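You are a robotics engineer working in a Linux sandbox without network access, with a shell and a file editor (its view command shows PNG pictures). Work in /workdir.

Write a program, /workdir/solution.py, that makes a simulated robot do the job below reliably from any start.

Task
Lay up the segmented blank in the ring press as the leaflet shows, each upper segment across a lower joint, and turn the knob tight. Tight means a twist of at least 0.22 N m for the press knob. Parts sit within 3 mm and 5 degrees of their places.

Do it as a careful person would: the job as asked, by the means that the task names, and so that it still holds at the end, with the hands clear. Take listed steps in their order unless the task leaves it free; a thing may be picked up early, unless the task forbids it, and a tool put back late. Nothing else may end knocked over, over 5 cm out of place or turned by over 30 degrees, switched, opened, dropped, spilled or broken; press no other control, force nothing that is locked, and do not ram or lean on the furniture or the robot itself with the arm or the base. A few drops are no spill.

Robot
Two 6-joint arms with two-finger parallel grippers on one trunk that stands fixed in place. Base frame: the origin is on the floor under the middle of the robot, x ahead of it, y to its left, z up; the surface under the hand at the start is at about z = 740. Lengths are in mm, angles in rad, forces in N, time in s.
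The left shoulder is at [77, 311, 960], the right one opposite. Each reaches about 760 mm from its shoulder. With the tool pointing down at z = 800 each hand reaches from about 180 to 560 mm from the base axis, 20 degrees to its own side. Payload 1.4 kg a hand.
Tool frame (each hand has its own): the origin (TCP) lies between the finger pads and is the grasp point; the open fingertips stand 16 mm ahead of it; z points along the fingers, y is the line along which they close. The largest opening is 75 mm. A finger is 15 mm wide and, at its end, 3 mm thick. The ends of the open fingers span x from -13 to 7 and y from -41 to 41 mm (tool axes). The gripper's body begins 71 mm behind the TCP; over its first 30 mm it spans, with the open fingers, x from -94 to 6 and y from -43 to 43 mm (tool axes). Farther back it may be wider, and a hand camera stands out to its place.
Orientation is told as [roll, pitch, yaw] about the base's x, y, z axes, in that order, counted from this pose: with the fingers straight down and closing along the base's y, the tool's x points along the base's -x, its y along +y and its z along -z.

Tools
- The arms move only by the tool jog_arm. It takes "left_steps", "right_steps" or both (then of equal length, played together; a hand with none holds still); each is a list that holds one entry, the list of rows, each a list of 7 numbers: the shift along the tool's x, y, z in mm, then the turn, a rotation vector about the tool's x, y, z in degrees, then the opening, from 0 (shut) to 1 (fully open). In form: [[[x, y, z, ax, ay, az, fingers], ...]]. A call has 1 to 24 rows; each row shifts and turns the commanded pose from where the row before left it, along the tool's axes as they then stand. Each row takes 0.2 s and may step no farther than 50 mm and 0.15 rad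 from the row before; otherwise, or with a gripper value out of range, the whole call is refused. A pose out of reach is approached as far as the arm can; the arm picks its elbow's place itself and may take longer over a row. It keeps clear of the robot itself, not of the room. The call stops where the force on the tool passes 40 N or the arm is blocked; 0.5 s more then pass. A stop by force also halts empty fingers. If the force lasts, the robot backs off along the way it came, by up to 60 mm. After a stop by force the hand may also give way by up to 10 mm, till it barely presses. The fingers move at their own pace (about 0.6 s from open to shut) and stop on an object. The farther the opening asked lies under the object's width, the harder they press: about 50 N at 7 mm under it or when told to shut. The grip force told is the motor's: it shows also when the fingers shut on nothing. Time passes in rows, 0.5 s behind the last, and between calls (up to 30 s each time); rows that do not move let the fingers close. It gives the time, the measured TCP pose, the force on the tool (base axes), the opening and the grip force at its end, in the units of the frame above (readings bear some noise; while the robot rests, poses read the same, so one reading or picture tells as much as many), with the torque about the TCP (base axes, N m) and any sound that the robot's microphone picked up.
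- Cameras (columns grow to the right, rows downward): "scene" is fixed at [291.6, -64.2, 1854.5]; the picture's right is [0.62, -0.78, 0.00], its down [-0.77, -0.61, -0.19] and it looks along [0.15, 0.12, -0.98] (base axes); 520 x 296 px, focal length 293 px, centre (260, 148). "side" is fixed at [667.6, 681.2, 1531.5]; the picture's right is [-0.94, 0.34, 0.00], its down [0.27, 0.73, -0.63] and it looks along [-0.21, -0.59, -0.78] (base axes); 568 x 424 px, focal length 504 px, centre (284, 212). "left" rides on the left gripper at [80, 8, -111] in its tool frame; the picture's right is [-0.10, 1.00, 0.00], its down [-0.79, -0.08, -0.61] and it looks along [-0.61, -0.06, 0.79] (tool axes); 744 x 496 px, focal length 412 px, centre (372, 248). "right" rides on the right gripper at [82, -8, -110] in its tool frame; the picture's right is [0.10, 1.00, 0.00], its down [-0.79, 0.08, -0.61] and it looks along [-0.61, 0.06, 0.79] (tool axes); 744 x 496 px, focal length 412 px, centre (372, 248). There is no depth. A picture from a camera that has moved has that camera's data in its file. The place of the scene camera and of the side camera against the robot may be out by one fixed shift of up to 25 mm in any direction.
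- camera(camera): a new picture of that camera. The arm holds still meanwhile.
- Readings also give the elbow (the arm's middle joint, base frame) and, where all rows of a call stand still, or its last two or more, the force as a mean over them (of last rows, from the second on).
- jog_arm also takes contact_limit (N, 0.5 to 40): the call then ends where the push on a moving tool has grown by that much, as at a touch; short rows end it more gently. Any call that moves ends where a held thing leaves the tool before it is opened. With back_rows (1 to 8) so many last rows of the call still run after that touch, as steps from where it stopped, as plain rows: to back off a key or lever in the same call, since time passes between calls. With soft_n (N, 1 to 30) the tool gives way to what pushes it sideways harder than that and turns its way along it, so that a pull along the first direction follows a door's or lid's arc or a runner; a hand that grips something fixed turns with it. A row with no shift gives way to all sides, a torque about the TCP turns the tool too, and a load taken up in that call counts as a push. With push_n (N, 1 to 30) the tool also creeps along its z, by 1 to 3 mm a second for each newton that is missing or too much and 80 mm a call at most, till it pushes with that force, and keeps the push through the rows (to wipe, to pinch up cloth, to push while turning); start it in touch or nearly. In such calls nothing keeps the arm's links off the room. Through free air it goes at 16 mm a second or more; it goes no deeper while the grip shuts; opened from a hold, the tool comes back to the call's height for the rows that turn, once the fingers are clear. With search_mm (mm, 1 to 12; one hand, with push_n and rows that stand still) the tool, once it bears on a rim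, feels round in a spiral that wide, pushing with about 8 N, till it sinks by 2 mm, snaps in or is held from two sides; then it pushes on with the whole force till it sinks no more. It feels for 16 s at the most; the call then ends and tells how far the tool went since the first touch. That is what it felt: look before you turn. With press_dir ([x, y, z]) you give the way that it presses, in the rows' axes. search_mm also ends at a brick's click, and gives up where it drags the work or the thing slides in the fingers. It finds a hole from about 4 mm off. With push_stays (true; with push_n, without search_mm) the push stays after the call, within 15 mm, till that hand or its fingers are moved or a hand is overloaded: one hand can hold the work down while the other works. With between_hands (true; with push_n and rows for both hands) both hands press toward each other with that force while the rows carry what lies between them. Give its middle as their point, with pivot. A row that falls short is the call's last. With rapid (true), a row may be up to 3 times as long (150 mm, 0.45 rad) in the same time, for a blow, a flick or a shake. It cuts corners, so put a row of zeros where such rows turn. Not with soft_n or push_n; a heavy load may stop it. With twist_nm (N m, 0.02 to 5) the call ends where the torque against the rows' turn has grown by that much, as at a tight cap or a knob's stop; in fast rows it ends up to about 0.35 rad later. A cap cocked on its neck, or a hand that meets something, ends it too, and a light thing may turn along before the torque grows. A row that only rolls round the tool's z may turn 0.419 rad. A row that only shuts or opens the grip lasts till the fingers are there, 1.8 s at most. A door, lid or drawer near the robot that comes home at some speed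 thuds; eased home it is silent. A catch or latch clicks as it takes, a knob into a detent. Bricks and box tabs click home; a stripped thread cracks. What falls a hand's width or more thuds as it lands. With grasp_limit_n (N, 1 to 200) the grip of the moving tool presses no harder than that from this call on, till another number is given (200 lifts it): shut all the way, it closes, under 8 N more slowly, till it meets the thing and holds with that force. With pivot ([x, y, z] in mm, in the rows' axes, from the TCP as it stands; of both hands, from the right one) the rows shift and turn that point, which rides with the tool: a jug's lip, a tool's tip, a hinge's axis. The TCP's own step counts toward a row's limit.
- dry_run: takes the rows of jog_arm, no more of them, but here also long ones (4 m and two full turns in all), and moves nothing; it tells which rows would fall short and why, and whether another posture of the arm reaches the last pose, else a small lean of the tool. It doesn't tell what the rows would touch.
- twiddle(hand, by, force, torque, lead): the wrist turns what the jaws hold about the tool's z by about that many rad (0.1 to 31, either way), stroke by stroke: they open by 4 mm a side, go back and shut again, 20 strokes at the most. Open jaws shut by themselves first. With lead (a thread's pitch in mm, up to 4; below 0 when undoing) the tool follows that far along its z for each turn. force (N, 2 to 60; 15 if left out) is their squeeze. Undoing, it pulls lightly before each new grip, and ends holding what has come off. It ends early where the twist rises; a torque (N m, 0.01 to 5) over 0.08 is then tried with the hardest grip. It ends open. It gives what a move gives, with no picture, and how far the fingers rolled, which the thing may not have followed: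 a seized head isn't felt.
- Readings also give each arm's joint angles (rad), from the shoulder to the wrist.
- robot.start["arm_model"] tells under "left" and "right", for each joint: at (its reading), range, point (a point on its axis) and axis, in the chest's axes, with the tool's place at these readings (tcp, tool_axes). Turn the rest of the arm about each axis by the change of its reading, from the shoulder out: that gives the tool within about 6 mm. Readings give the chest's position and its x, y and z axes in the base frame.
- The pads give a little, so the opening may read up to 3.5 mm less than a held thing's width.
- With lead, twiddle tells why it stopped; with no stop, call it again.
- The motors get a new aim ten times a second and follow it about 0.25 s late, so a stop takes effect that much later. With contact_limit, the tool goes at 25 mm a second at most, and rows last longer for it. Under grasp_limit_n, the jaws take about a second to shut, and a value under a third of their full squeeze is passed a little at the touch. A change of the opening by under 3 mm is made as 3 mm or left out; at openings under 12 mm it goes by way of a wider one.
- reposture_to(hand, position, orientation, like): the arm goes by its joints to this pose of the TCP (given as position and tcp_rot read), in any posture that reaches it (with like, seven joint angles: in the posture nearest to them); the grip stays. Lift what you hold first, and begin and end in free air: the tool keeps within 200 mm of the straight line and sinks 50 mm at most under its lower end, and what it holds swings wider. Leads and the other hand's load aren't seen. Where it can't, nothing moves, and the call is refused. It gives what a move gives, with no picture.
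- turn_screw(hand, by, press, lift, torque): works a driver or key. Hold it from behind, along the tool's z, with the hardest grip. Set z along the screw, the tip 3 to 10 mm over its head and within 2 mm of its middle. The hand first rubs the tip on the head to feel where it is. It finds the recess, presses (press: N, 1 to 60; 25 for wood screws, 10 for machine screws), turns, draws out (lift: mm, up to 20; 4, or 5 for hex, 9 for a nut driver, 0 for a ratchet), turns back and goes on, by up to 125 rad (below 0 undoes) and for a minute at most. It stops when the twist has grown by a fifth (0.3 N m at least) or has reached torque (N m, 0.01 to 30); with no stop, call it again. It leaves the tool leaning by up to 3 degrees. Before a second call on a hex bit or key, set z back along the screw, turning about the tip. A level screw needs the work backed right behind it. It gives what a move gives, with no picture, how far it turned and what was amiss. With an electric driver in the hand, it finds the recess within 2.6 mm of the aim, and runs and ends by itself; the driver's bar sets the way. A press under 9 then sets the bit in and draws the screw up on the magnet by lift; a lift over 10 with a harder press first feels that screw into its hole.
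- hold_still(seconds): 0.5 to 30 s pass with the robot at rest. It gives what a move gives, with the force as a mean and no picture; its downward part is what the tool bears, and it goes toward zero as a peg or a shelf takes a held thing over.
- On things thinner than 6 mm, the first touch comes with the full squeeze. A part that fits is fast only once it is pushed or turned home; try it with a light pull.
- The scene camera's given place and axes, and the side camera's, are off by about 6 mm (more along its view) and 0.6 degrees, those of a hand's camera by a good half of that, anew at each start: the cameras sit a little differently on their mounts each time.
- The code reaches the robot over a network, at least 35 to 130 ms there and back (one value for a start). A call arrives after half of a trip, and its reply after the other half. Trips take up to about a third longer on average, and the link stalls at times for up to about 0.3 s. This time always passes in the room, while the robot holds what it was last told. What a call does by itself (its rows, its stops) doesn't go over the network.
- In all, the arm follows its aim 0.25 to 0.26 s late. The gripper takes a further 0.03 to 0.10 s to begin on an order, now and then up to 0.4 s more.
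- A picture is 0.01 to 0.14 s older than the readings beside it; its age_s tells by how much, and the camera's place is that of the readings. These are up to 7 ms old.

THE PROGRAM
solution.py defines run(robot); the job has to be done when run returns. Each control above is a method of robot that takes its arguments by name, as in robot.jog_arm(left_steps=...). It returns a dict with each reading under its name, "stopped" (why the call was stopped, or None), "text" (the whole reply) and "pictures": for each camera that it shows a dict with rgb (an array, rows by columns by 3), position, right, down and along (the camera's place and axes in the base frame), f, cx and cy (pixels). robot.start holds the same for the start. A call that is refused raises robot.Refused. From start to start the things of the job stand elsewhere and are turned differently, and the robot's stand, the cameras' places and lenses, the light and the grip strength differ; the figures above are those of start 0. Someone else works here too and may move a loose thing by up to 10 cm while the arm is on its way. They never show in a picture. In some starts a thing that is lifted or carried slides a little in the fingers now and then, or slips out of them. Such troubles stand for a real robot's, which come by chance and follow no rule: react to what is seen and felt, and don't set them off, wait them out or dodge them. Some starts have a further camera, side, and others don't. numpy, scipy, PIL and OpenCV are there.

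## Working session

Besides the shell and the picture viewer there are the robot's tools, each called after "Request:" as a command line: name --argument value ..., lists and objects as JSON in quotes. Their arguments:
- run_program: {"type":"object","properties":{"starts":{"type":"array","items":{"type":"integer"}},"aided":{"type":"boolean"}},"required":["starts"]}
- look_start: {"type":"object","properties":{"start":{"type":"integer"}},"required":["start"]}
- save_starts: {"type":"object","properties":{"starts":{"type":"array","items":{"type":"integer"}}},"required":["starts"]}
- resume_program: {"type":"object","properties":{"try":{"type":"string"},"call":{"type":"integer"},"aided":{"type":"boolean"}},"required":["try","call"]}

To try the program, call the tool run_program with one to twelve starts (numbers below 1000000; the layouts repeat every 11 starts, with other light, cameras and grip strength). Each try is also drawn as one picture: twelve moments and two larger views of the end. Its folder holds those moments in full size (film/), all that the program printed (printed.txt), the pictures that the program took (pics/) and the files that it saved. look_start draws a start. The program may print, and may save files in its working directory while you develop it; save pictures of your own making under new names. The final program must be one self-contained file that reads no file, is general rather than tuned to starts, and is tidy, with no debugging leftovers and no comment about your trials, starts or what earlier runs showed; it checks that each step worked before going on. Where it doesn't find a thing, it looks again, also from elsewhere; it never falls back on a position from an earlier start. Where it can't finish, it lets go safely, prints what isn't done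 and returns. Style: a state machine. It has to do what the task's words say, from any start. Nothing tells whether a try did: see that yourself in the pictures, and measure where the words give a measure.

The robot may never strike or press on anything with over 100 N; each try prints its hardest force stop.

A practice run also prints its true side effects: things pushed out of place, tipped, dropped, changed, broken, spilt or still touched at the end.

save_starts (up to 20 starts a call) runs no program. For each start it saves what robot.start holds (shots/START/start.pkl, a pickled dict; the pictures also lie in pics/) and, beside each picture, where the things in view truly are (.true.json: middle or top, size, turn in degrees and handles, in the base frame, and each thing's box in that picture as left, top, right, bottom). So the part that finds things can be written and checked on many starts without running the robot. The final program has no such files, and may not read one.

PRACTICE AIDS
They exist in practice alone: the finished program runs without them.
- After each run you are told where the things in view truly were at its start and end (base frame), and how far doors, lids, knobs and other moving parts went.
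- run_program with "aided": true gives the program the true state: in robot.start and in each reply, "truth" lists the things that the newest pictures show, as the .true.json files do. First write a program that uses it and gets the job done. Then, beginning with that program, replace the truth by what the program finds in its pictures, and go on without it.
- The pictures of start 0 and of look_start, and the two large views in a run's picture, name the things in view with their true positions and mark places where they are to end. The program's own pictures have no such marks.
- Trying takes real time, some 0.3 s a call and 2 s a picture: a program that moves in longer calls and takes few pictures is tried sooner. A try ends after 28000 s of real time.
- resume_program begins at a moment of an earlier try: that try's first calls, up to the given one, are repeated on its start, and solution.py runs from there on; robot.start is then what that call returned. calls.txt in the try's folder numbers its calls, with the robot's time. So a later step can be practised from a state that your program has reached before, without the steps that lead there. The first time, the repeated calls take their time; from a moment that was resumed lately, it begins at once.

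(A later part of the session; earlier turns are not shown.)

```bash
cd /workdir && cat src/scene.py
```

```text
# --------------------------------------------------------------------------- what stands where

class Kind:
    """A sort of thing: shape, grasps, colour, number, the radii of its patch in a picture, and the ways it lies."""

    def __init__(self, name, shape, grasps, material, number, radii, yaws, sides=()):
        self.name, self.shape, self.grasps = name, shape, grasps
        self.material, self.number, self.radii = material, number, radii
        self.upright = about(2, np.array(yaws) * DEG)
        self.rests = np.concatenate([self.upright] + [about(2, np.array(turns) * DEG) @ R for R, turns in sides])


SEGMENT_SIDES = [(about(0, -90 * DEG), range(0, 180, 15)), (about(0, 90 * DEG), range(0, 180, 15)),
                 (about(1, 90 * DEG) @ about(2, MITRE), range(0, 360, 20))]
SEGMENT_ASKEW = np.concatenate([about(2, np.arange(0, 360, 20) * DEG) @ about(1, math.acos(1 - k / 50)) @ about(2, 2.4 * k)
                                for k in range(51)])
WALNUT = Kind("walnut segment", SEGMENT, SEGMENT_GRASPS, "walnut", 8, (7.5, 30), range(0, 360, 15), SEGMENT_SIDES)
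MAPLE = Kind("maple segment", SEGMENT, SEGMENT_GRASPS, "pale", 4, (6.5, 26), range(0, 360, 15), SEGMENT_SIDES)
PADAUK = Kind("padauk segment", SEGMENT, SEGMENT_GRASPS, "padauk", 4, (6.5, 30), range(0, 360, 15), SEGMENT_SIDES)
TOP_PLATE = Kind("plate", PLATE, PLATE_GRASPS, "pale", 1, (18, 75), [0])
STAR_KNOB = Kind("knob", KNOB, KNOB_GRASPS, "black", 1, (7, 26), range(0, 60, 15),
                 [(about(0, 27 * DEG), range(0, 360, 30))])
RING_PRESS = Kind("press", PRESS, ROD_GRASPS, "pale", 1, (24, 100), (0, 22))
PARTS = [TOP_PLATE, PADAUK, WALNUT, MAPLE, STAR_KNOB]


class Seat:
    """The place of a part in the press's frame, and how far it is under the rod's end; layers count from the trough up."""

    def __init__(self, kind, layer, degrees=0.0):
        self.kind, self.layer = kind, layer
        if kind.shape is SEGMENT:
            self.T = pose(about(2, degrees * DEG)) @ pose(about(2, -90 * DEG), (RING_RADIUS, 0, BED + THICK * (layer + 0.5)))
        else:
            self.T = shift((BED + 2 * THICK + PLATE_TOP * (layer - 2)) * UP)
        self.travel = ROD_TOP - self.T[2, 3]

    def near(self, along=0.0, out=0.0, up=0.0, tip=0.0, end=0.0):
        """A pose beside the seat, with the outer edge raised by tip and the right end lowered by end (degrees)."""
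        return self.T @ pose(about(0, tip * DEG) @ about(1, end * DEG), (along, out, up))

    def adjoins(self, other):
        return other is not self and other.layer == self.layer and norm(other.T[:3, 3] - self.T[:3, 3]) < 45


# The leaflet's steps; angles count anticlockwise from the side of the press that is farthest from the robot.
LEAFLET = [[Seat(WALNUT, 0, 0)], [Seat(WALNUT, 0, a) for a in (45, 90, 135)],
           [Seat(WALNUT, 0, a) for a in (180, 225, 270, 315)],
           [Seat(MAPLE, 1, 22.5 + a) for a in (0, 90, 180, 270)],
           [Seat(PADAUK, 1, 67.5 + a) for a in (0, 90, 180, 270)],
           [Seat(TOP_PLATE, 2)], [Seat(STAR_KNOB, 3)]]


class Thing:
    """A thing with its pose, the trust in that pose, and its seat in the press once it is laid."""

    def __init__(self, kind, T, trust=0.0):
        self.kind, self.shape, self.T, self.trust = kind, kind.shape, T, trust
        self.seat = None
        self.failures = 0

    @property
    def p(self):
        return self.T[:3, 3]

    @property
    def body(self):
        return self.shape.solids, self.T, 0.5

    @property
    def upright(self):
        return self.T[2, 2] > 0.8

    @property
    def grasps(self):
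        return EDGEWISE_GRASPS if self.shape is SEGMENT and not self.upright else self.kind.grasps

    @property
    def stance(self):
        """The frame of its grasps: a segment is taken by its faces if it lies on edge, and level if it leans in the press."""
        if self.grasps is EDGEWISE_GRASPS:
            across = self.T[:3, 2]
            along = unit(np.cross(across, UP))
            return pose(np.c_[along, across, np.cross(along, across)], self.p)
        if self.shape is SEGMENT and self.p[2] > MAT_Z + 18 and self.T[2, 2] > 0.93:
            return pose(about(2, yaw_of(self.T)), self.p)
        return self.T

    @property
    def in_stance(self):
        """Its pose in that frame once the fingers have squared it up."""
        return inv(self.stance) @ self.T if self.grasps is EDGEWISE_GRASPS else np.eye(4)


class Scene:
    """The arms, the press with what is laid in it, the loose parts and the furniture around them."""

    def __init__(self, robot):
        self.arms = [Arm(robot, "left"), Arm(robot, "right")]
        self.press, self.things, self.first_sighting = None, [], None
        self.maybe_askew = set()
        self.home = pose(WORLD, (570, 0, MAT_Z))
        self.given = self.home
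        self.grid = np.mgrid[225:751:25, -550:551:25, 0:1].reshape(3, -1).T.astype(float)
        self.unseen = np.ones(len(self.grid))

    @property
    def spots(self):
        """Points all over the part of the table where things may lie."""
        return self.grid + (0, self.home[1, 3], MAT_Z + 10)

    @property
    def mat(self):
        """The mat as a body that hides the feet of things behind it."""
        return [MAT], self.home, 0.0

    @property
    def loose(self):
        held = [arm.held for arm in self.arms]
        return [t for t in self.things if t.seat is None and t not in held]

    @property
    def laid(self):
        return [t for t in self.things if t.seat is not None]

    @property
    def strays(self):
        """The things that lie on the press, but not in a seat."""
        return [t for t in self.loose if norm((t.p - self.press.p)[:2]) < 92]

    def open_seats(self, seats):
        taken = [t.seat for t in self.things]
        return [seat for seat in seats if seat not in taken]

    def next_seats(self):
        """The seats that may be filled now; the lower ring grows from its ends, so that only its last gap is tight."""
        seats = next(filter(None, map(self.open_seats, LEAFLET)), [])
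        return [s for s in seats if s.layer == 0 and any(s.adjoins(t.seat) for t in self.laid)] or seats

    def seats_for(self, stray, seats):
        """Of the seats, the one that is nearest to the stray, unless another stray is in its way."""
        places = np.array([apply(self.press.T, seat.T[:3, 3]) for seat in seats])
        nearest = norm(places - stray.p).argmin()
        return [] if any(norm(t.p - places[nearest]) < 34 for t in self.strays if t is not stray) else [seats[nearest]]

    def forget(self, things):
        self.things = [t for t in self.things if t not in things]

    def the(self, kind):
        return next(t for t in self.things if t.kind is kind)

    def other(self, arm):
        return self.arms[arm is self.arms[0]]

    def on_mat(self, pts, margin=0.0):
        return (np.abs(pts[..., :2] - self.home[:2, 3]) < MAT_HALF - margin).all(-1)

    def ground(self, pts, margin=0.0):
        return np.where(self.on_mat(pts, margin), MAT_Z, TABLE_Z)

    def bodies(self, *left_out):
        return [t.body for t in [self.press] + self.things if t is not None and t not in left_out]

    def view(self, arm, picture):
        other = self.other(arm)
        return View(picture, arm.T @ arm.mount, hand_bodies(arm.T, arm.width) + whole_hand(other.side, other.T, other.width))

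    def look(self, arm):
        return self.view(arm, arm.picture())

    def move_press(self, T):
        for thing in self.laid:
            thing.T = rigid(T @ inv(self.press.T) @ thing.T)
        self.press.T = rigid(T)

    def sight_press(self, view):
        """The best fit of the press, sought where it was and at the broad pale patches of the view."""
        others, best = self.bodies(self.press), Fit(self.home)
        for start in self.press_guesses(view):
            middle = start[:3, 3]
            ray, reach = unit(middle - view.eye), int(32 * view.scale_at(middle))
            turns = [rot(ray * roll * DEG) @ about(2, yaw * DEG) for roll in (0, -4, 4) for yaw in (0, -7, 7)]
            guesses = [pose(R @ start[:3, :3], middle + ray * depth) for R in turns for depth in (0, -14, 14)]
            fit = search(view, PRESS, guesses, reach, (30, 30, 20, 4, 4, 8), others, keep=5)
            for _ in range(2):
                if 0.3 < fit.quality < 0.76:
                    guesses = [shift(ray * depth) @ fit.T for depth in (0, -4, 4, -9, 9)]
                    fit = search(view, PRESS, guesses, reach // 3, (30, 30, 20, 4, 4, 8), others, keep=5)
            best = max(best, fit, key=lambda fit: fit.quality)
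            if best.quality > 0.7:
                break
        return best

    def press_guesses(self, view):
        if self.press is not None:
            yield from self.press.T @ pose(RING_PRESS.rests)
        colours = self.colours(view)
        for spot in colours.patches(RING_PRESS.material, colours.free, RING_PRESS.radii)[:3]:
            yield from pose(RING_PRESS.rests, (*spot[:2], MAT_Z))

    def colours(self, view):
        return Colours(view, self.on_mat, self.on_table)

    def on_table(self, pts):
        x, y = pts[..., 0] - self.home[0, 3], np.abs(pts[..., 1] - self.home[1, 3])
        return (x > -380) & (x < 192) & (y < 600)

    def may_lie(self, pts):
        """Whether the points are on the table and off the boards at its sides."""
        boards = (pts[..., 0] > self.home[0, 3] - 75) & (np.abs(pts[..., 1] - self.home[1, 3]) > 452)
        return self.on_table(pts) & ~boards

    def in_sight(self, view, thing):
        """The share of a thing that the view should show."""
        return view.sees(apply(thing.T, thing.shape.corners), self.bodies(thing)).mean()

    def hover(self, shape, T, margin=0.0):
        """How far above the mat or the table a shape is."""
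        pts = apply(T, shape.dots)
        return (pts[..., 2] - self.ground(pts, margin)).min(-1)

    def grounding(self, shape, T, bodies=()):
        """How likely (0 to 1) the shape rests in that pose on the ground or the bodies, wherever the mat's edge runs."""
        margin = -EDGE_DOUBT if self.on_mat(T[:3, 3], -EDGE_DOUBT) else math.inf
        miss = max(self.gap(shape, T, bodies, margin), -self.hover(shape, T, EDGE_DOUBT), 0.0)
        return 1 / (1 + (miss / 12) ** 2)

    def lowered(self, view, shape, T, margin=0.0):
        """The pose moved along the line of sight till the shape touches the ground."""
        ray = T[:3, 3] - view.eye
        return shift(-ray / ray[2] * self.hover(shape, T, margin)) @ T

    def lying(self, kind, spot):
        """The poses in which the kind may lie at the spot, leaning ones too at the mat's edge."""
        turns, beyond = [kind.rests], np.abs(spot[:2] - self.home[:2, 3]) - MAT_HALF
        if abs(beyond.max()) < kind.shape.radius:
            outward = WORLD[beyond.argmax()] * np.sign(spot - self.home[:3, 3])
            turns += [rot(np.cross(UP, outward) * lean * DEG) @ kind.upright for lean in (12, 23)]
        T = pose(np.concatenate(turns), spot)
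        return shift(-self.hover(kind.shape, T)[:, None] * UP) @ T

    def identify(self, colours, open_pixels, kind, spot, others):
        """The best fit of the kind to the patch of colour at the spot."""
        view, shape, others, spread = colours.view, kind.shape, others + [self.mat], (9, 9, 1.2, 3, 3, 15)
        poses = colours.matches(kind.material, open_pixels, shape, self.lying(kind, spot))[:8]
        fits = [refine(view, shape, self.lowered(view, shape, T), spread, others, reaches=(9, 7, 5, 4, 3, 2.2, 1.6, 1.6))
                for T in poses]
        if shape is SEGMENT and not self.on_mat(spot, 25):
            for rests in np.split(kind.rests, [len(kind.upright)]):
                guesses = [self.lowered(view, shape, T, math.inf) for T in pose(rests, spot)]
                fits.append(search(view, shape, guesses, int(16 * view.scale_at(spot)), spread, others, keep=4))
        best = Fit(None)
        for fit in fits:
            fit.quality *= min(1.0, fit.seen / 0.65) * self.grounding(shape, fit.T)
            if fit.quality > best.quality:
                inside, around = colours.shares(kind.material, open_pixels, (shape.solids, fit.T, 0))
                fit.quality *= min(1.0, inside / 0.55) * min(1.0, 1.3 - around)
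                best = max(best, fit, key=lambda fit: fit.quality)
        return best

    def detect_seated(self, colours):
        """The segments that lie in or near the seats that are next to be filled."""
        view, fixed, found = colours.view, self.bodies(*self.strays), []
        open_pixels = colours.free & ~view.mask([t.body for t in self.laid if t.seat.layer], 2)
        for seat in next(filter(None, map(self.open_seats, LEAFLET[:5])), []):
            guesses = [self.press.T @ turned(seat.near(up=up), turn) for up in (0, 4) for turn in (0, -10, 10)]
            if colours.shares(seat.kind.material, open_pixels, (SEGMENT.solids, guesses[0], 0))[0] > 0.5:
                fit = search(view, SEGMENT, guesses, int(8 * view.scale_at(self.press.p)), (6, 6, 3, 8, 8, 10), fixed)
                if fit.quality * min(1.0, fit.seen / 0.55) > 0.55:
                    found.append(Thing(seat.kind, fit.T, fit.quality))
        return found

    def detect(self, colours):
        """The loose things that a view shows."""
        view, found = colours.view, self.detect_seated(colours)
        fixed = self.bodies(*self.loose)
        for kind in PARTS:
            bodies = fixed + [thing.body for thing in found]
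            open_pixels = colours.free & ~view.mask(bodies, 4)
            for spot in colours.patches(kind.material, open_pixels, kind.radii)[:12]:
                if open_pixels[tuple(np.round(view.project(spot)).astype(int)[::-1])]:
                    fit = self.identify(colours, open_pixels, kind, spot, bodies)
                    if fit.quality > 0.48 and self.may_lie(fit.T[:3, 3]) and self.gap(kind.shape, fit.T, fixed, EDGE_DOUBT) > -7:
                        found.append(Thing(kind, fit.T, fit.quality - norm(spot - view.eye) / 2500))
                        bodies = bodies + [found[-1].body]
                        open_pixels = open_pixels & ~view.mask(bodies[-1:], 4)
        return found

    def detect_askew(self, colours, kind):
        """A segment of the kind that lies anyhow, on the press or against other things; or None."""
        view, known = colours.view, self.bodies()
        alike = view.mask([t.body for t in self.things if t.kind.material == kind.material], 3)
        coloured = colours.masks[kind.material] & ~alike
        if kind.material == RING_PRESS.material:
            coloured &= ~colours.plain(view.mask([self.press.body], 3) & ~view.mask(self.bodies(self.press)))
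            open_pixels = colours.free & (coloured | ~view.mask(known, 3))
        else:
            open_pixels = colours.free & (coloured | ~view.mask(self.bodies(self.press), 3))
        best = Fit(None)
        for spot in colours.patches(kind.material, open_pixels, (4.5, 30))[:3]:
            ray = (spot - view.eye) / (spot - view.eye)[2]
            poses = colours.matches(kind.material, open_pixels, SEGMENT, pose(SEGMENT_ASKEW, spot + 14 * ray))[:70]
            guesses = [shift(rise * (T[:3, 3] - view.eye) / (T[2, 3] - view.eye[2])) @ T for T in poses for rise in (-12, 0, 14, 30)]
            guesses = [T for T in guesses if -7 < self.gap(SEGMENT, T, known) < 9]
            if guesses:
                fit = search(view, SEGMENT, guesses, 7, (10, 10, 10, 12, 12, 12), known, keep=14)
                fit = max(fit, refine(view, SEGMENT, fit.T, (10, 10, 10, 12, 12, 12), known), key=lambda fit: fit.quality)
                inside = colours.shares(kind.material, open_pixels, (SEGMENT.solids, fit.T, 0))[0]
                fit.quality *= min(1.0, fit.seen / 0.55) * min(1.0, inside / 0.6)
                fit.quality /= 1 + (self.gap(SEGMENT, fit.T, known) / 14) ** 2
                best = max(best, fit, key=lambda fit: fit.quality)
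        if best.quality < 0.5 or not self.may_lie(best.T[:3, 3]):
            return None
        return Thing(kind, best.T if best.T[2, 2] > 0 else best.T @ pose(about(1, math.pi)), best.quality - 0.15)

    def bears_out(self, view, thing):
        """Whether a further view speaks for a doubtful thing, or at least does not speak against it."""
        known, colours = self.bodies(), self.colours(view)
        fit = search(view, thing.shape, [thing.T], int(8 * view.scale_at(thing.p)), (6, 6, 6, 8, 8, 8), known)
        inside = colours.shares(thing.kind.material, colours.free, (thing.shape.solids, fit.T, 0))[0]
        return self.in_sight(view, thing) < 0.3 or fit.quality * min(1.0, inside / 0.5) > 0.5

    def gap(self, shape, T, bodies, margin=0.0):
        """How far a shape is from the ground or the nearest of the bodies; below zero if it reaches into one."""
        pts = apply(T, shape.dots)
        near = [(s, inv(B)) for solids, B, _ in bodies if norm(B[:3, 3] - T[:3, 3]) < 150 for s in solids]
        return min([self.hover(shape, T, margin)] + [s.distance(apply(back, pts)).min() for s, back in near])

    def take_stock(self, view):
        """Brings the loose things up to date with a view: better poses, new things and things that are gone."""
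        colours = self.colours(view)
        around = self.spots[:, None] + circle(28, 4, 0)
        shown = view.sees(around.reshape(-1, 3), [self.press.body]).reshape(-1, 4).all(1)
        self.unseen *= np.where(shown, np.clip((norm(self.spots - view.eye) - 330) / 300, 0.1, 1.0), 1.0)
        for thing in self.loose:
            if norm(thing.p - view.eye) < 500 and self.in_sight(view, thing) > 0.7:
                if colours.shares(thing.kind.material, colours.free, thing.body)[0] < 0.25:
                    self.things.remove(thing)
        for new in self.detect(colours):
            old = [t for t in self.loose if norm(t.p - new.p) < (25 if t.kind is new.kind else 15)]
            if all(t.trust < new.trust for t in old):
                new.failures = max([t.failures for t in old], default=0)
                self.things = [t for t in self.things if t not in old] + [new]
        for kind in PARTS:
            while sum(t.kind is kind for t in self.things) > kind.number:
                self.things.remove(min((t for t in self.loose if t.kind is kind), key=lambda t: t.trust))
        self.maybe_askew |= set(PARTS) - set(self.missing())

    def least_seen(self, near):
        """The spot around which the most table has not been seen well, spots near the given one coming first."""
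        spots = self.spots
        wanted = self.unseen * (norm(spots - self.press.p) > 90) * self.may_lie(spots)
        close = norm(spots[:, None] - spots) < 90
        best = (close @ wanted / (250 + norm(spots - near))).argmax()
        self.unseen[close[best]] *= 0.5
        return spots[best]

    def missing(self):
        return [kind for kind in PARTS if sum(t.kind is kind for t in self.things) < kind.number]


def find_mount(arm, picture):
    """The true place of the hand's camera, from the outline of the open fingers."""
    view = View(picture, arm.nominal_mount)
    guesses = [shift(arm.nominal_mount[:3, 2] * depth) for depth in (-8, -4, 0, 4, 8)]
    fit = search(view, finger_outline(arm.width), guesses, 24, (4, 4, 4, 0.3, 0.3, 0.3))
    return Fit(inv(fit.T) @ arm.nominal_mount, fit.quality)


def squared_up(T, yaw=0.0):
    """Of the eight poses in which the press looks the same, the one that is turned most nearly by the yaw."""
    return T @ pose(about(2, wrap(yaw_of(T) - yaw, 2 * MITRE) + yaw - yaw_of(T)))


def calibrate(arms, sightings):
    """Sets the arms' errors so that all sightings (arm, joints, press in the camera's frame) agree.

    Returns the pose of the press and how far (mm) each sighting still is from it.
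    """
    def press_at(x):
        return pose(about(2, x[22] * DEG), (x[20], x[21], MAT_Z))

    def residuals(x):
        for arm, scores in zip(arms, x[:20].reshape(2, 10)):
            arm.set_errors(arm.USUAL_ERRORS + scores * arm.ERROR_SPREAD)
        misses = [difference(press_at(x), arm.kin.forward(joints + arm.bend(joints)) @ arm.mount @ seen)
                  for arm, joints, seen in sightings]
        return np.r_[(np.array(misses) / [1.0, 1.0, 0.7, 0.22 * DEG, 0.22 * DEG, 0.35 * DEG]).ravel(), x[:20]]

    arm, joints, seen = sightings[0]
    first = arm.kin.forward(joints) @ arm.mount @ seen
    best = least_squares(residuals, np.r_[np.zeros(20), first[:2, 3], yaw_of(first) / DEG], loss="soft_l1", f_scale=2.0)
    return press_at(best.x), norm(residuals(best.x)[:-20].reshape(-1, 6)[:, :3])
```

```bash
cd /workdir && cat src/vis.py && cat src/arm.py
```

```text
# --------------------------------------------------------------------------- bodies

class Solid:
    """A convex body: the points p with normals @ p <= limits."""

    def __init__(self, corners):
        self.corners = np.asarray(corners, float)
        planes = np.unique(np.round(ConvexHull(self.corners).equations, 5), axis=0)
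        self.normals, self.limits = planes[:, :3], -planes[:, 3]

    def hides(self, eye, pts, grow):
        room = self.limits + grow - self.normals @ eye
        rate = (pts - eye) @ self.normals.T
        t = room / np.where(np.abs(rate) < 1e-9, 1e-9, rate)
        enter = np.where(rate < 0, t, 0.0).max(1)
        leave = np.where(rate < 0, 1.0, t).min(1)
        return enter < np.minimum(leave, 1.0)

    def distance(self, pts):
        """At most the true distance; below zero inside."""
        return (pts @ self.normals.T - self.limits).max(-1)

    def surface(self, spacing):
        """The corners and points all over the faces."""
        pts = [self.corners]
        for a, b, c in self.corners[ConvexHull(self.corners).simplices]:
            n = int(2 * norm(np.array([b - a, c - b, a - c])).max() / spacing) + 1
            i, j = np.triu_indices(n + 1)
            pts.append(a + (np.outer(i, b - c) + np.outer(j, c - a)) / n)
        pts = np.concatenate(pts)
        return pts[np.unique(np.round(pts / spacing), axis=0, return_index=True)[1]]


def circle(radius, n, z, turn=0.0):
    a = turn + 2 * math.pi * np.arange(n) / n
    return np.c_[radius * np.cos(a), radius * np.sin(a), np.full(n, float(z))]


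def at_height(pts, z):
    return np.c_[pts[:, :2], np.full(len(pts), float(z))]


def loop(pts):
    return np.stack([pts, np.roll(pts, -1, 0)], 1)


def prism(outline, z0, z1):
    return Solid(np.r_[at_height(outline, z0), at_height(outline, z1)])


def box(x, y, z):
    return Solid(list(itertools.product(x, y, z)))


class Shape:
    """Solids, sharp edges, and upright cylinders (x, y, radius, z0, z1) whose outline depends on the view."""

    def __init__(self, solids, edges, cylinders=()):
        self.solids, self.edges, self.cylinders = solids, np.concatenate(edges), cylinders
        rims = [circle(r, 8, z) + [x, y, 0] for x, y, r, z0, z1 in cylinders for z in np.arange(z1, z0, -6.0)]
        lines = [np.linspace(a, b, int(norm(b - a) / 7) + 2) for a, b in self.edges]
        dots = np.concatenate([s.corners for s in solids] + rims + lines)
        self.dots = dots[np.unique(np.round(dots / 4.0), axis=0, return_index=True)[1]]
        self.corners = np.concatenate([s.corners for s in solids]) if solids else self.dots
        self.middle = (self.corners.min(0) + self.corners.max(0)) / 2
        self.radius = norm(self.corners - self.middle).max()

    def outline(self, eye):
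        edges = [self.edges]
        for x, y, radius, z0, z1 in self.cylinders:
            spread = math.acos(min(1.0, radius / max(math.hypot(eye[0] - x, eye[1] - y), 1e-6)))
            for a in math.atan2(eye[1] - y, eye[0] - x) + np.array([-spread, spread]):
                edges.append([[(x + radius * math.cos(a), y + radius * math.sin(a), z) for z in (z0, z1)]])
        return np.concatenate(edges)


def hidden(eye, pts, bodies):
    """Which points lie behind any of the bodies, given as (solids, pose, growth)."""
    out = np.zeros(len(pts), bool)
    for solids, T, grow in bodies:
        Ti = inv(T)
        e, p = apply(Ti, eye), apply(Ti, pts)
        for s in solids:
            out |= s.hides(e, p, grow)
    return out


# --------------------------------------------------------------------------- poses from picture edges

class View:
    """A picture with its camera's pose T (x right, y down, z along); fits take in its companion views too."""
    BINS = 8

    def __init__(self, picture, T, blockers=()):
        self.T, self.blockers = T, list(blockers)
        self.f = picture["f"]
        self.centre = np.array([picture["cx"], picture["cy"]]) - 0.5
        self.smooth = cv2.GaussianBlur(np.asarray(picture["rgb"], np.float32), (0, 0), 0.7)
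        self.size = np.array(self.smooth.shape[1::-1])
        self.maps, self.companions = None, []

    def move(self, motion):
        self.T, self.blockers = motion @ self.T, [(solids, motion @ T, grow) for solids, T, grow in self.blockers]

    @property
    def eye(self):
        return self.T[:3, 3]

    def pixels(self, cam_pts):
        return cam_pts[..., :2] / np.maximum(cam_pts[..., 2:], 1e-3) * self.f + self.centre

    def project(self, pts):
        return self.pixels(apply(inv(self.T), pts))

    def rays(self, uv):
        d = (np.asarray(uv, float) - self.centre) / self.f
        return np.concatenate([d, np.ones(d.shape[:-1] + (1,))], -1) @ self.T[:3, :3].T

    def on_plane(self, uv, z):
        d = self.rays(uv)
        return self.eye + d * ((z - self.eye[2]) / np.minimum(d[..., 2:], -1e-3))

    def sees(self, pts, others=()):
        uv = self.project(pts)
        seen = ((uv > 3) & (uv < self.size - 4)).all(-1)
        seen[seen] = ~hidden(self.eye, pts[seen], list(others) + self.blockers)
        return seen

    def silhouette(self, solids, T, size, origin=0.0, scale=1.0):
        """The pixels that the solids cover, in a window of the picture."""
        out = np.zeros(size[::-1], np.uint8)
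        for s in solids:
            p = apply(inv(self.T) @ T, s.corners)
            if p[:, 2].min() > 10:
                uv = (self.pixels(p) - origin) * scale
                cv2.fillConvexPoly(out, cv2.convexHull(np.round(uv).astype(np.int32)), 1)
        return out

    def mask(self, bodies, grow=0):
        """The pixels that the bodies cover, and those within grow of them."""
        out = np.zeros(self.size[::-1], np.uint8)
        for solids, T, _ in bodies:
            out |= self.silhouette(solids, T, self.size)
        return cv2.dilate(out, np.ones((2 * grow + 1,) * 2, np.uint8)) > 0

    def slid(self, shape, T, offset):
        """The pose moved across the picture by an offset in pixels."""
        middle = apply(T, shape.middle)
        ray = unit(self.rays(self.project(middle) + offset))
        return shift(self.eye + ray * norm(middle - self.eye) - middle) @ T

    def scale_at(self, spot):
        """Pixels to the millimetre."""
        return self.f / max((spot - self.eye) @ self.T[:3, 2], 20.0)

    @staticmethod
    def sample(image, uv):
        flat = np.asarray(uv, np.float32).reshape(len(uv), -1, 2)
        got = cv2.remap(image, flat[..., 0], flat[..., 1], cv2.INTER_LINEAR, borderMode=cv2.BORDER_REPLICATE)
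        return got.reshape(np.shape(uv)[:-1] + image.shape[2:])

    def edge_maps(self):
        """For each direction, how much of an edge there is across it near each pixel (0 to 1)."""
        if self.maps is None:
            shades = np.sqrt(self.smooth + 8.0) * 22.0
            gx = cv2.Sobel(shades, cv2.CV_32F, 1, 0, scale=0.125)
            gy = cv2.Sobel(shades, cv2.CV_32F, 0, 1, scale=0.125)
            mean = np.full((1, 3), 1 / 3, np.float32)
            xx, xy, yy = (cv2.transform(m, mean) for m in (gx * gx, gx * gy, gy * gy))
            self.maps = []
            for k in range(self.BINS):
                c, s = math.cos(k * math.pi / self.BINS), math.sin(k * math.pi / self.BINS)
                across = c * c * xx + 2 * c * s * xy + s * s * yy
                g = np.sqrt(np.maximum(across - 3.0 * (xx + yy - across), 0))
                self.maps.append(cv2.dilate(g / (g + 4.0), np.ones((3, 3), np.uint8)))
        return self.maps


class Outline:
    """Points along those edges of a shape that a view can see."""

    def __init__(self, view, shape, T, others=(), step=4.0):
        C = inv(view.T) @ T
        eye = inv(C)[:3, 3]
        edges = shape.outline(eye)
        ends = apply(C, edges)
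        uv = view.pixels(ends)
        length = np.where(ends[:, :, 2].min(1) > 15, np.minimum(norm(uv[:, 1] - uv[:, 0]) / step, 150), 0)
        marks = np.r_[0, np.cumsum(length)]
        at = np.arange(0.5, marks[-1])
        line = np.searchsorted(marks, at) - 1
        along = edges[line, 1] - edges[line, 0]
        pts = edges[line, 0] + along * ((at - marks[line]) / length[line])[:, None]
        keep = ~hidden(eye, pts, [(shape.solids, np.eye(4), -0.12)])
        self.possible = max(int(keep.sum()), 1)
        keep[keep] = view.sees(apply(T, pts[keep]), others)
        self.view, self.pts, self.line, self.along = view, pts[keep], line[keep], unit(along[keep])

    def __len__(self):
        return len(self.pts)

    def seen_at(self, T):
        """Pixels, edge normals in the picture, and camera-frame points."""
        C = inv(self.view.T) @ T
        p = apply(C, self.pts)
        uv = self.view.pixels(p)
        d = unit(self.view.pixels(p + 0.1 * self.along @ C[:3, :3].T) - uv)
        return uv, np.c_[-d[:, 1], d[:, 0]], p

    def match(self, T, reach):
        """For each point the offset (px) of the likeliest picture edge within reach, and its strength (0 to 1)."""
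        uv, normal, _ = self.seen_at(T)
        steps = np.arange(-math.ceil(reach) - 1.0, math.ceil(reach) + 1.25, 0.5)
        side = np.c_[normal[:, 1], -normal[:, 0]]
        spots = uv[:, None, None] + normal[:, None, None] * steps[None, :, None, None]
        spots = spots + side[:, None, None] * np.array([-1.5, 0.0, 1.5])[None, None, :, None]
        profile = self.view.sample(self.view.smooth, spots).mean(2) + 8.0
        level = profile.mean(1, keepdims=True)
        profile = 5.2 * np.sqrt(level) * (profile / level) ** 2.1  # The lens blurs light, not its code values.
        g = np.sqrt(((profile[:, 2:] - profile[:, :-2]) ** 2).mean(2))
        a, b, c = g[:, :-2], g[:, 1:-1], g[:, 2:]
        offset = steps[2:-2] + 0.25 * np.clip((a - c) / np.minimum(a - 2 * b + c, -1e-6), -1, 1)
        strength = np.where((b >= a) & (b > c), b * b / (b * b + 10.0), 0.0)
        best = (strength * np.sqrt(b) * np.exp(-1.5 * (offset / reach) ** 2)).argmax(1)
        rows = np.arange(len(uv))
        return offset[rows, best], strength[rows, best]

    def slopes(self, T):
        """How the points move along their normals with a shift and a turn of the shape (its own axes)."""
        uv, normal, p = self.seen_at(T)
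        v = self.view
        g = np.c_[normal * v.f, -((uv - v.centre) * normal).sum(1)] / p[:, 2:]
        g = g @ (v.T[:3, :3].T @ T[:3, :3])
        return np.c_[g, np.cross(self.pts, g)]

    def best_shift(self, T, reach):
        """The shift of the outline by up to reach pixels that meets the most edges, and their mean strength."""
        uv, normal, _ = self.seen_at(T)
        maps, (w, h) = self.view.edge_maps(), self.view.size
        bins = np.round(np.arctan2(normal[:, 1], normal[:, 0]) / math.pi * View.BINS).astype(int) % View.BINS
        total = np.zeros((2 * reach + 1, 2 * reach + 1), np.float32)
        for (u, v), k in zip(np.round(uv).astype(int).tolist(), bins.tolist()):
            u0, u1, v0, v1 = max(u - reach, 0), min(u + reach + 1, w), max(v - reach, 0), min(v + reach + 1, h)
            total[v0 - v + reach:v1 - v + reach, u0 - u + reach:u1 - u + reach] += maps[k][v0:v1, u0:u1]
        v, u = np.unravel_index(total.argmax(), total.shape)
        return np.array([u - reach, v - reach]), total[v, u] / (len(uv) + 4)


class Fit:
    """A pose found from edges: quality is the share of the seen outline that lies on picture edges."""

    def __init__(self, T, quality=0.0, seen=0.0):
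        self.T, self.quality, self.seen = T, quality, seen


def belief(T, spread, axes):
    """Information matrix, in the axes of T, of six standard deviations (mm, degrees) in the given axes."""
    A = np.kron(np.eye(2), axes.T @ T[:3, :3]) / (np.array(spread) * np.repeat([1.0, DEG], 3))[:, None]
    return A.T @ A


def refine(view, shape, T, spread, others=(), axes=WORLD, expected=None, reaches=(6, 4.5, 3, 2.2, 1.6, 1.6)):
    """Fits the pose T of a shape to the picture; spread tells how far from the expected pose it may lie."""
    expected = T if expected is None else expected
    prior = belief(expected, spread, axes)
    for i, reach in enumerate(reaches):
        if i % 2 == 0:
            outlines = [o for o in (Outline(v, shape, T, others) for v in (view, *view.companions)) if len(o) > 3]
        if sum(map(len, outlines)) < 10:
            return Fit(expected)
        offset, strength = np.concatenate([o.match(T, reach) for o in outlines], 1)
        J = np.concatenate([o.slopes(T) for o in outlines])
        pull, move = difference(T, expected), np.zeros(6)
        for scale in (0.8 * reach, 0.5 * reach, 0.35 * reach):
            w = strength / (1 + ((offset - J @ move) / scale) ** 2) ** 2
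            move = np.linalg.solve(J.T @ (J * w[:, None]) + prior, J.T @ (w * offset) + prior @ pull)
        T = nudged(T, move)
    quality = (strength * np.exp(-0.5 * ((offset - J @ move) / 0.7) ** 2)).sum() / (len(offset) + 3)
    return Fit(rigid(T), float(quality), len(offset) / sum(o.possible for o in outlines))


def search(view, shape, guesses, reach, spread, others=(), axes=WORLD, keep=3):
    """The best fit, starting from each guess shifted across the picture by up to reach pixels."""
    ranked = []
    for guess in guesses:
        outline = Outline(view, shape, guess, others, 7.0)
        if len(outline) >= 6:
            offset, score = outline.best_shift(guess, reach)
            ranked.append((score, view.slid(shape, guess, offset), guess))
    ranked.sort(key=lambda entry: -entry[0])
    fits = [refine(view, shape, T, spread, others, axes, guess) for _, T, guess in ranked[:keep]]
    return max(fits, key=lambda fit: fit.quality, default=Fit(guesses[0]))


# --------------------------------------------------------------------------- arms

class Trouble(Exception):
    """A step did not go as planned; the job looks again and goes on."""


class Stopped(Trouble):
    """The robot ended a move early."""


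def camera_pose(picture):
    R = np.c_[picture["right"], picture["down"], picture["along"]]
    return pose(rot(rotvec(R)), picture["position"])


class Arm:
    """One arm with its hand. Poses are true ones: the readings put right by the calibrated errors."""
    MOUNTS = {"left": ((-28.45, -31.38, 91.77), (80.5, 7.9, -110.2)),
              "right": ((-30.59, -27.73, 81.12), (80.5, -7.9, -110.2))}
    OPEN = 75.0
    # What the readings miss: six joint offsets and the wrist's sag (degrees), and the shift of the arm's base (mm).
    USUAL_ERRORS = np.array([0, 0, 0, 0, 0, -1.0, 0.9, 0, 0, 0])
    ERROR_SPREAD = np.array([0.5, 1.4, 1.2, 2.0, 1.3, 2.2, 0.4, 6.0, 1.6, 1.0])
    # Per joint: the lead that overcomes friction in a steady move, and the threshold, gain
    # and scatter of its answer to a pulse of one row.
    LEAD = np.array([0.33, 1.35, 0.8, 0.7, 0.55, 0.55]) * DEG
    THRESHOLD = np.array([[0.88, 2.55, 1.4, 1.05, 1.1, 0.87], [0.85, 2.12, 0.95, 0.95, 1.1, 0.87]]) * DEG
    GAIN = np.array([0.62, 0.62, 0.7, 0.52, 0.48, 0.52])
    SCATTER = np.array([0.1, 0.2, 0.24, 0.17, 0.09, 0.09]) * DEG
    STIFFNESS = np.array([80, 80, 80, 10, 10, 10]) * 1000.0
    SUBSETS = np.array(list(itertools.product((0.0, 1.0), repeat=6)))[1:]

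    def __init__(self, robot, name):
        self.robot, self.name = robot, name
        self.side = 1 if name == "left" else -1
        self.told, self.kin = Kinematics(self.side), Kinematics(self.side)
        turn, place = self.MOUNTS[name]
        self.nominal_mount = self.mount = pose(rot(np.array(turn) * DEG), place)
        self.set_errors(self.USUAL_ERRORS)
        self.held, self.in_hand = None, None
        self.lead = np.array([self.LEAD, self.LEAD])
        self.threshold = self.THRESHOLD.copy()
        self.read(robot.start)
        self.command, self.opening = self.reading, self.OPEN
        self.told_mount = inv(self.reading) @ camera_pose(robot.start["pictures"][name])

    def set_errors(self, errors):
        self.errors = errors
        self.kin.base = self.told.base + errors[7:]

    def bend(self, q):
        """How far the true joints are ahead of their readings."""
        return (self.errors[:6] + np.sin(q[..., 1:4].sum(-1))[..., None] * self.errors[6] * np.eye(6)[3]) * DEG

    def ease(self, q):
        return np.minimum(self.kin.ease(q), self.kin.ease(q - self.bend(q)))

    @property
    def q(self):
        return self.joints + self.bend(self.joints)

    @property
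    def T(self):
        return self.kin.forward(self.q)

    def read(self, reply):
        roll, pitch, yaw = reply[self.name + "_tcp_rot"]
        R = about(2, yaw) @ about(1, pitch) @ about(0, roll) @ TOOL_DOWN
        self.width = reply[self.name + "_grip_width"]
        self.moment = np.array(reply[self.name + "_moment"])
        self.angles = list(reply[self.name + "_joint angles"])
        self.locate(pose(R, reply[self.name + "_position"]), self.told.from_reading(self.angles))

    def locate(self, reading, q):
        """Finds the joints, near q, that go with a reading of the tool's pose."""
        weights = np.repeat([0.009, 1.5], 3)
        A = np.r_[self.told.jacobian(q) * weights[:, None], np.eye(6)]
        b = np.r_[self.twist(self.told.forward(q), reading) * weights, np.zeros(6)]
        self.reading, self.joints = reading, q + np.linalg.lstsq(A, b, rcond=None)[0]

    def picture(self):
        picture = self.robot.camera(camera=self.name)["pictures"][self.name]
        self.locate(camera_pose(picture) @ inv(self.told_mount), self.joints)
        return picture

    @staticmethod
    def twist(T, goal):
        return np.r_[goal[:3, 3] - T[:3, 3], rotvec(goal[:3, :3] @ T[:3, :3].T)]

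    def play(self, aims, opening=None, **options):
        """Sends the joint aims, one a row, with one opening or one for each; raises Stopped if the robot stops early."""
        openings = np.clip(np.broadcast_to(self.opening if opening is None else opening, len(aims)), 0.0, self.OPEN)
        stretch = 3.0 if options.get("rapid") else 1.0
        aims, rows = np.array(aims), []
        aims = aims - self.bend(aims - self.bend(aims))
        for goal, self.opening in zip(self.told.forward(np.clip(aims, self.told.LOW, self.told.HIGH)), openings.tolist()):
            whole = difference(self.command, goal)
            parts = int(max(norm(whole[:3]) / 49.0, norm(whole[3:]) / 0.148) / stretch) + 1
            for left in range(parts, 0, -1):
                step = difference(self.command, goal) / left
                rows.append([*step[:3].tolist(), *(step[3:] / DEG).tolist(), self.opening / self.OPEN])
                self.command = nudged(self.command, step)
        for i in range(0, len(rows), 24):
            reply = self.robot.jog_arm(**{self.name + "_steps": [rows[i:i + 24]]}, **options)
            self.read(reply)
            if reply["stopped"]:
                self.command = self.reading
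                if "now the measured one" not in reply["stopped"]:
                    self.regain()
                raise Stopped(f"the {self.name} arm stopped: {reply['stopped']}")

    def regain(self):
        """Makes the present pose the commanded one; the robot changes its command at stops and at its limits."""
        reading = self.reading
        angles = Rotation.from_matrix(reading[:3, :3] @ TOOL_DOWN).as_euler("xyz")
        with contextlib.suppress(self.robot.Refused):
            self.read(self.robot.reposture_to(hand=self.name, position=reading[:3, 3].tolist(),
                                              orientation=angles.tolist(), like=self.angles))
            self.command = reading

    def grip(self, opening, **options):
        """Sets the fingers to the opening (mm) with the arm at rest."""
        self.play([self.q] * 3, opening, **options)

    def bear_down(self, force):
        """Leads the soft joints so that the tool presses on what it rests on (N)."""
        q = self.q
        lead = -force * self.kin.jacobian(q)[2] / self.STIFFNESS
        self.play([q + 0.5 * lead, q + lead, q + lead])

    def paced(self, knots, step):
        """Joints for the rows of a move through the knots that starts and ends gently, step mm a row at most."""
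        fine = np.concatenate([np.linspace(a, b, 8, endpoint=False) for a, b in zip(knots, knots[1:])] + [knots[-1:]])
        T = self.kin.forward(fine)
        lengths = np.maximum(norm(np.diff(T[:, :3, 3], axis=0)), 330 * np.abs(np.diff(fine, axis=0)).max(1))
        travelled = np.r_[0, np.cumsum(lengths + 1e-6)]
        n = int(travelled[-1] / step + 2.5)
        pace = np.minimum(np.minimum(np.arange(n) + 1, n - np.arange(n)) * 0.4, 1.0)
        at = np.cumsum(pace) / pace.sum() * travelled[-1]
        return np.stack([np.interp(at, travelled, column) for column in fine.T], 1)

    def follow(self, waypoints, step=40.0, opening=None, corners=False, release=None, **options):
        """Moves through the joint waypoints, slowly if they are corners, leading each joint by its friction.

        With release, the fingers go to that opening as the move ends.
        """
        knots = np.array([self.q, *waypoints])
        legs = [leg for leg in zip(knots, knots[1:]) if corners and np.abs(leg[1] - leg[0]).max() > 0.3 * DEG]
        path = np.concatenate([self.paced(np.array(leg), step) for leg in legs or [knots]])
        moves = np.diff(path, axis=0, prepend=[self.q])
        ways = np.sign(moves) * (np.abs(moves) > 0.03 * DEG) * (np.ptp(knots, axis=0) > 0.2 * DEG)
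        aims = path + ways * np.where(ways > 0, self.lead[1], self.lead[0])
        if release is not None:
            opening = [self.opening] * (len(aims) + 1) + [release] * 2
        self.play([*aims, aims[-1], aims[-1], path[-1]], opening, **options)
        for j in np.flatnonzero(np.abs(moves[-3:].sum(0)) * np.abs(ways[-1]) > 1.0 * DEG):
            way = int(ways[-1, j] > 0)
            learnt = self.lead[way, j] + 0.25 * (path[-1, j] - self.q[j]) * ways[-1, j]
            self.lead[way, j] = np.clip(learnt, 0.3 * self.LEAD[j], 1.8 * self.LEAD[j])

    def trace(self, poses, step=10.0, **options):
        """Moves the tool through the poses."""
        qs = self.kin.inverse(np.array(poses))
        if self.ease(qs).min() < 0.5:
            raise Trouble(f"the {self.name} arm does not reach that far")
        self.follow(qs, step, **options)

    def line(self, goal, step=10.0):
        """Moves the tool straight to the pose."""
        start = self.T
        whole = difference(start, goal)
        n = int(norm(whole[:3]) / 15) + 1
        self.trace([nudged(start, whole * i / n) for i in range(1, n + 1)], step)

    def weights(self, axes, slack, landing=False):
        """Turns a twist into multiples of the slack (mm, degrees) along and about the axes.

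        For a landing, what counts is the twist that is left once the shoulder alone has put the height right.
        """
        shear = np.eye(6)
        if landing:
            arc = self.kin.jacobian(self.q)[:, 1]
            shear[:, 2] = np.where(shear[:, 2], 1.0, -arc / arc[2])
        return np.kron(np.eye(2), axes.T) @ shear / (np.array(slack) * np.repeat([1.0, DEG], 3))[:, None]

    def settle(self, goal, weights, tries=3):
        """Taps the joints towards the goal till the weighted miss is small."""
        for _ in range(tries):
            miss = weights @ self.twist(self.T, goal)
            if np.abs(miss).max() < 1.0:
                return
            self.tap(self.best_steps(miss, weights @ self.kin.jacobian(self.q)))

    def shoulder_step(self, rise):
        """The step of the shoulder alone that raises the tool by that much."""
        return np.eye(6)[1] * rise / self.kin.jacobian(self.q)[2, 1]

    def above(self, goal, height):
        """The pose from which the shoulder alone lowers the tool to the goal."""
        q = self.kin.inverse(goal) + self.shoulder_step(height)
        if self.ease(q) < 0.5:
            raise Trouble(f"the {self.name} arm does not reach that far")
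        return self.kin.forward(q)

    def land(self, level, tries=4):
        """Lowers the tool gently, by the shoulder alone, to the level or onto what is there."""
        for more in range(tries):
            height = self.T[2, 3] - level
            if height < 0.6:
                return
            self.tap(self.shoulder_step(-min(height, 4.5) - 0.8 - 0.5 * more), learn=False)

    def best_steps(self, miss, J):
        """Joint steps that leave the least miss, given that every joint that moves adds scatter."""
        effect = (J * J).sum(0)
        A = J * self.SUBSETS[:, None, :]
        At = np.swapaxes(A, 1, 2)
        steps = np.linalg.solve(At @ A + np.diag(0.02 * effect), (At @ miss)[..., None])[..., 0]
        scatter = self.SUBSETS * self.SCATTER ** 2 + 0.02 * steps ** 2
        left = miss - steps @ J.T
        return steps[(norm(left) ** 2 + scatter @ effect + 10.0 * (np.abs(left).max(1) > 0.8)).argmin()]

    def tap(self, steps, learn=True):
        """Moves joints by small steps: a pulse for the finest ones, a held lead for the others."""
        before, ways, joints = self.q, np.sign(steps), np.arange(6)
        up = (steps > 0).astype(int)
        held = np.abs(steps) > 0.8 * DEG
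        pulse = ways * (self.threshold[up, joints] + np.abs(steps) / self.GAIN)
        lead = np.where(held, steps + ways * self.lead[up, joints], 0.0)
        aims = [lead] * (3 * held.any()) + [np.where(held, lead, pulse), steps]
        self.play(before + np.array(aims), rapid=True)
        gone = (self.q - before) * ways
        for j in np.flatnonzero((ways != 0) & ~held & learn):
            short = (abs(steps[j]) - gone[j]) / self.GAIN[j]
            learnt = self.threshold[up[j], j] + 0.45 * short
            self.threshold[up[j], j] = np.clip(learnt, 0.4 * self.THRESHOLD[0, j], 1.8 * self.THRESHOLD[0, j])
```

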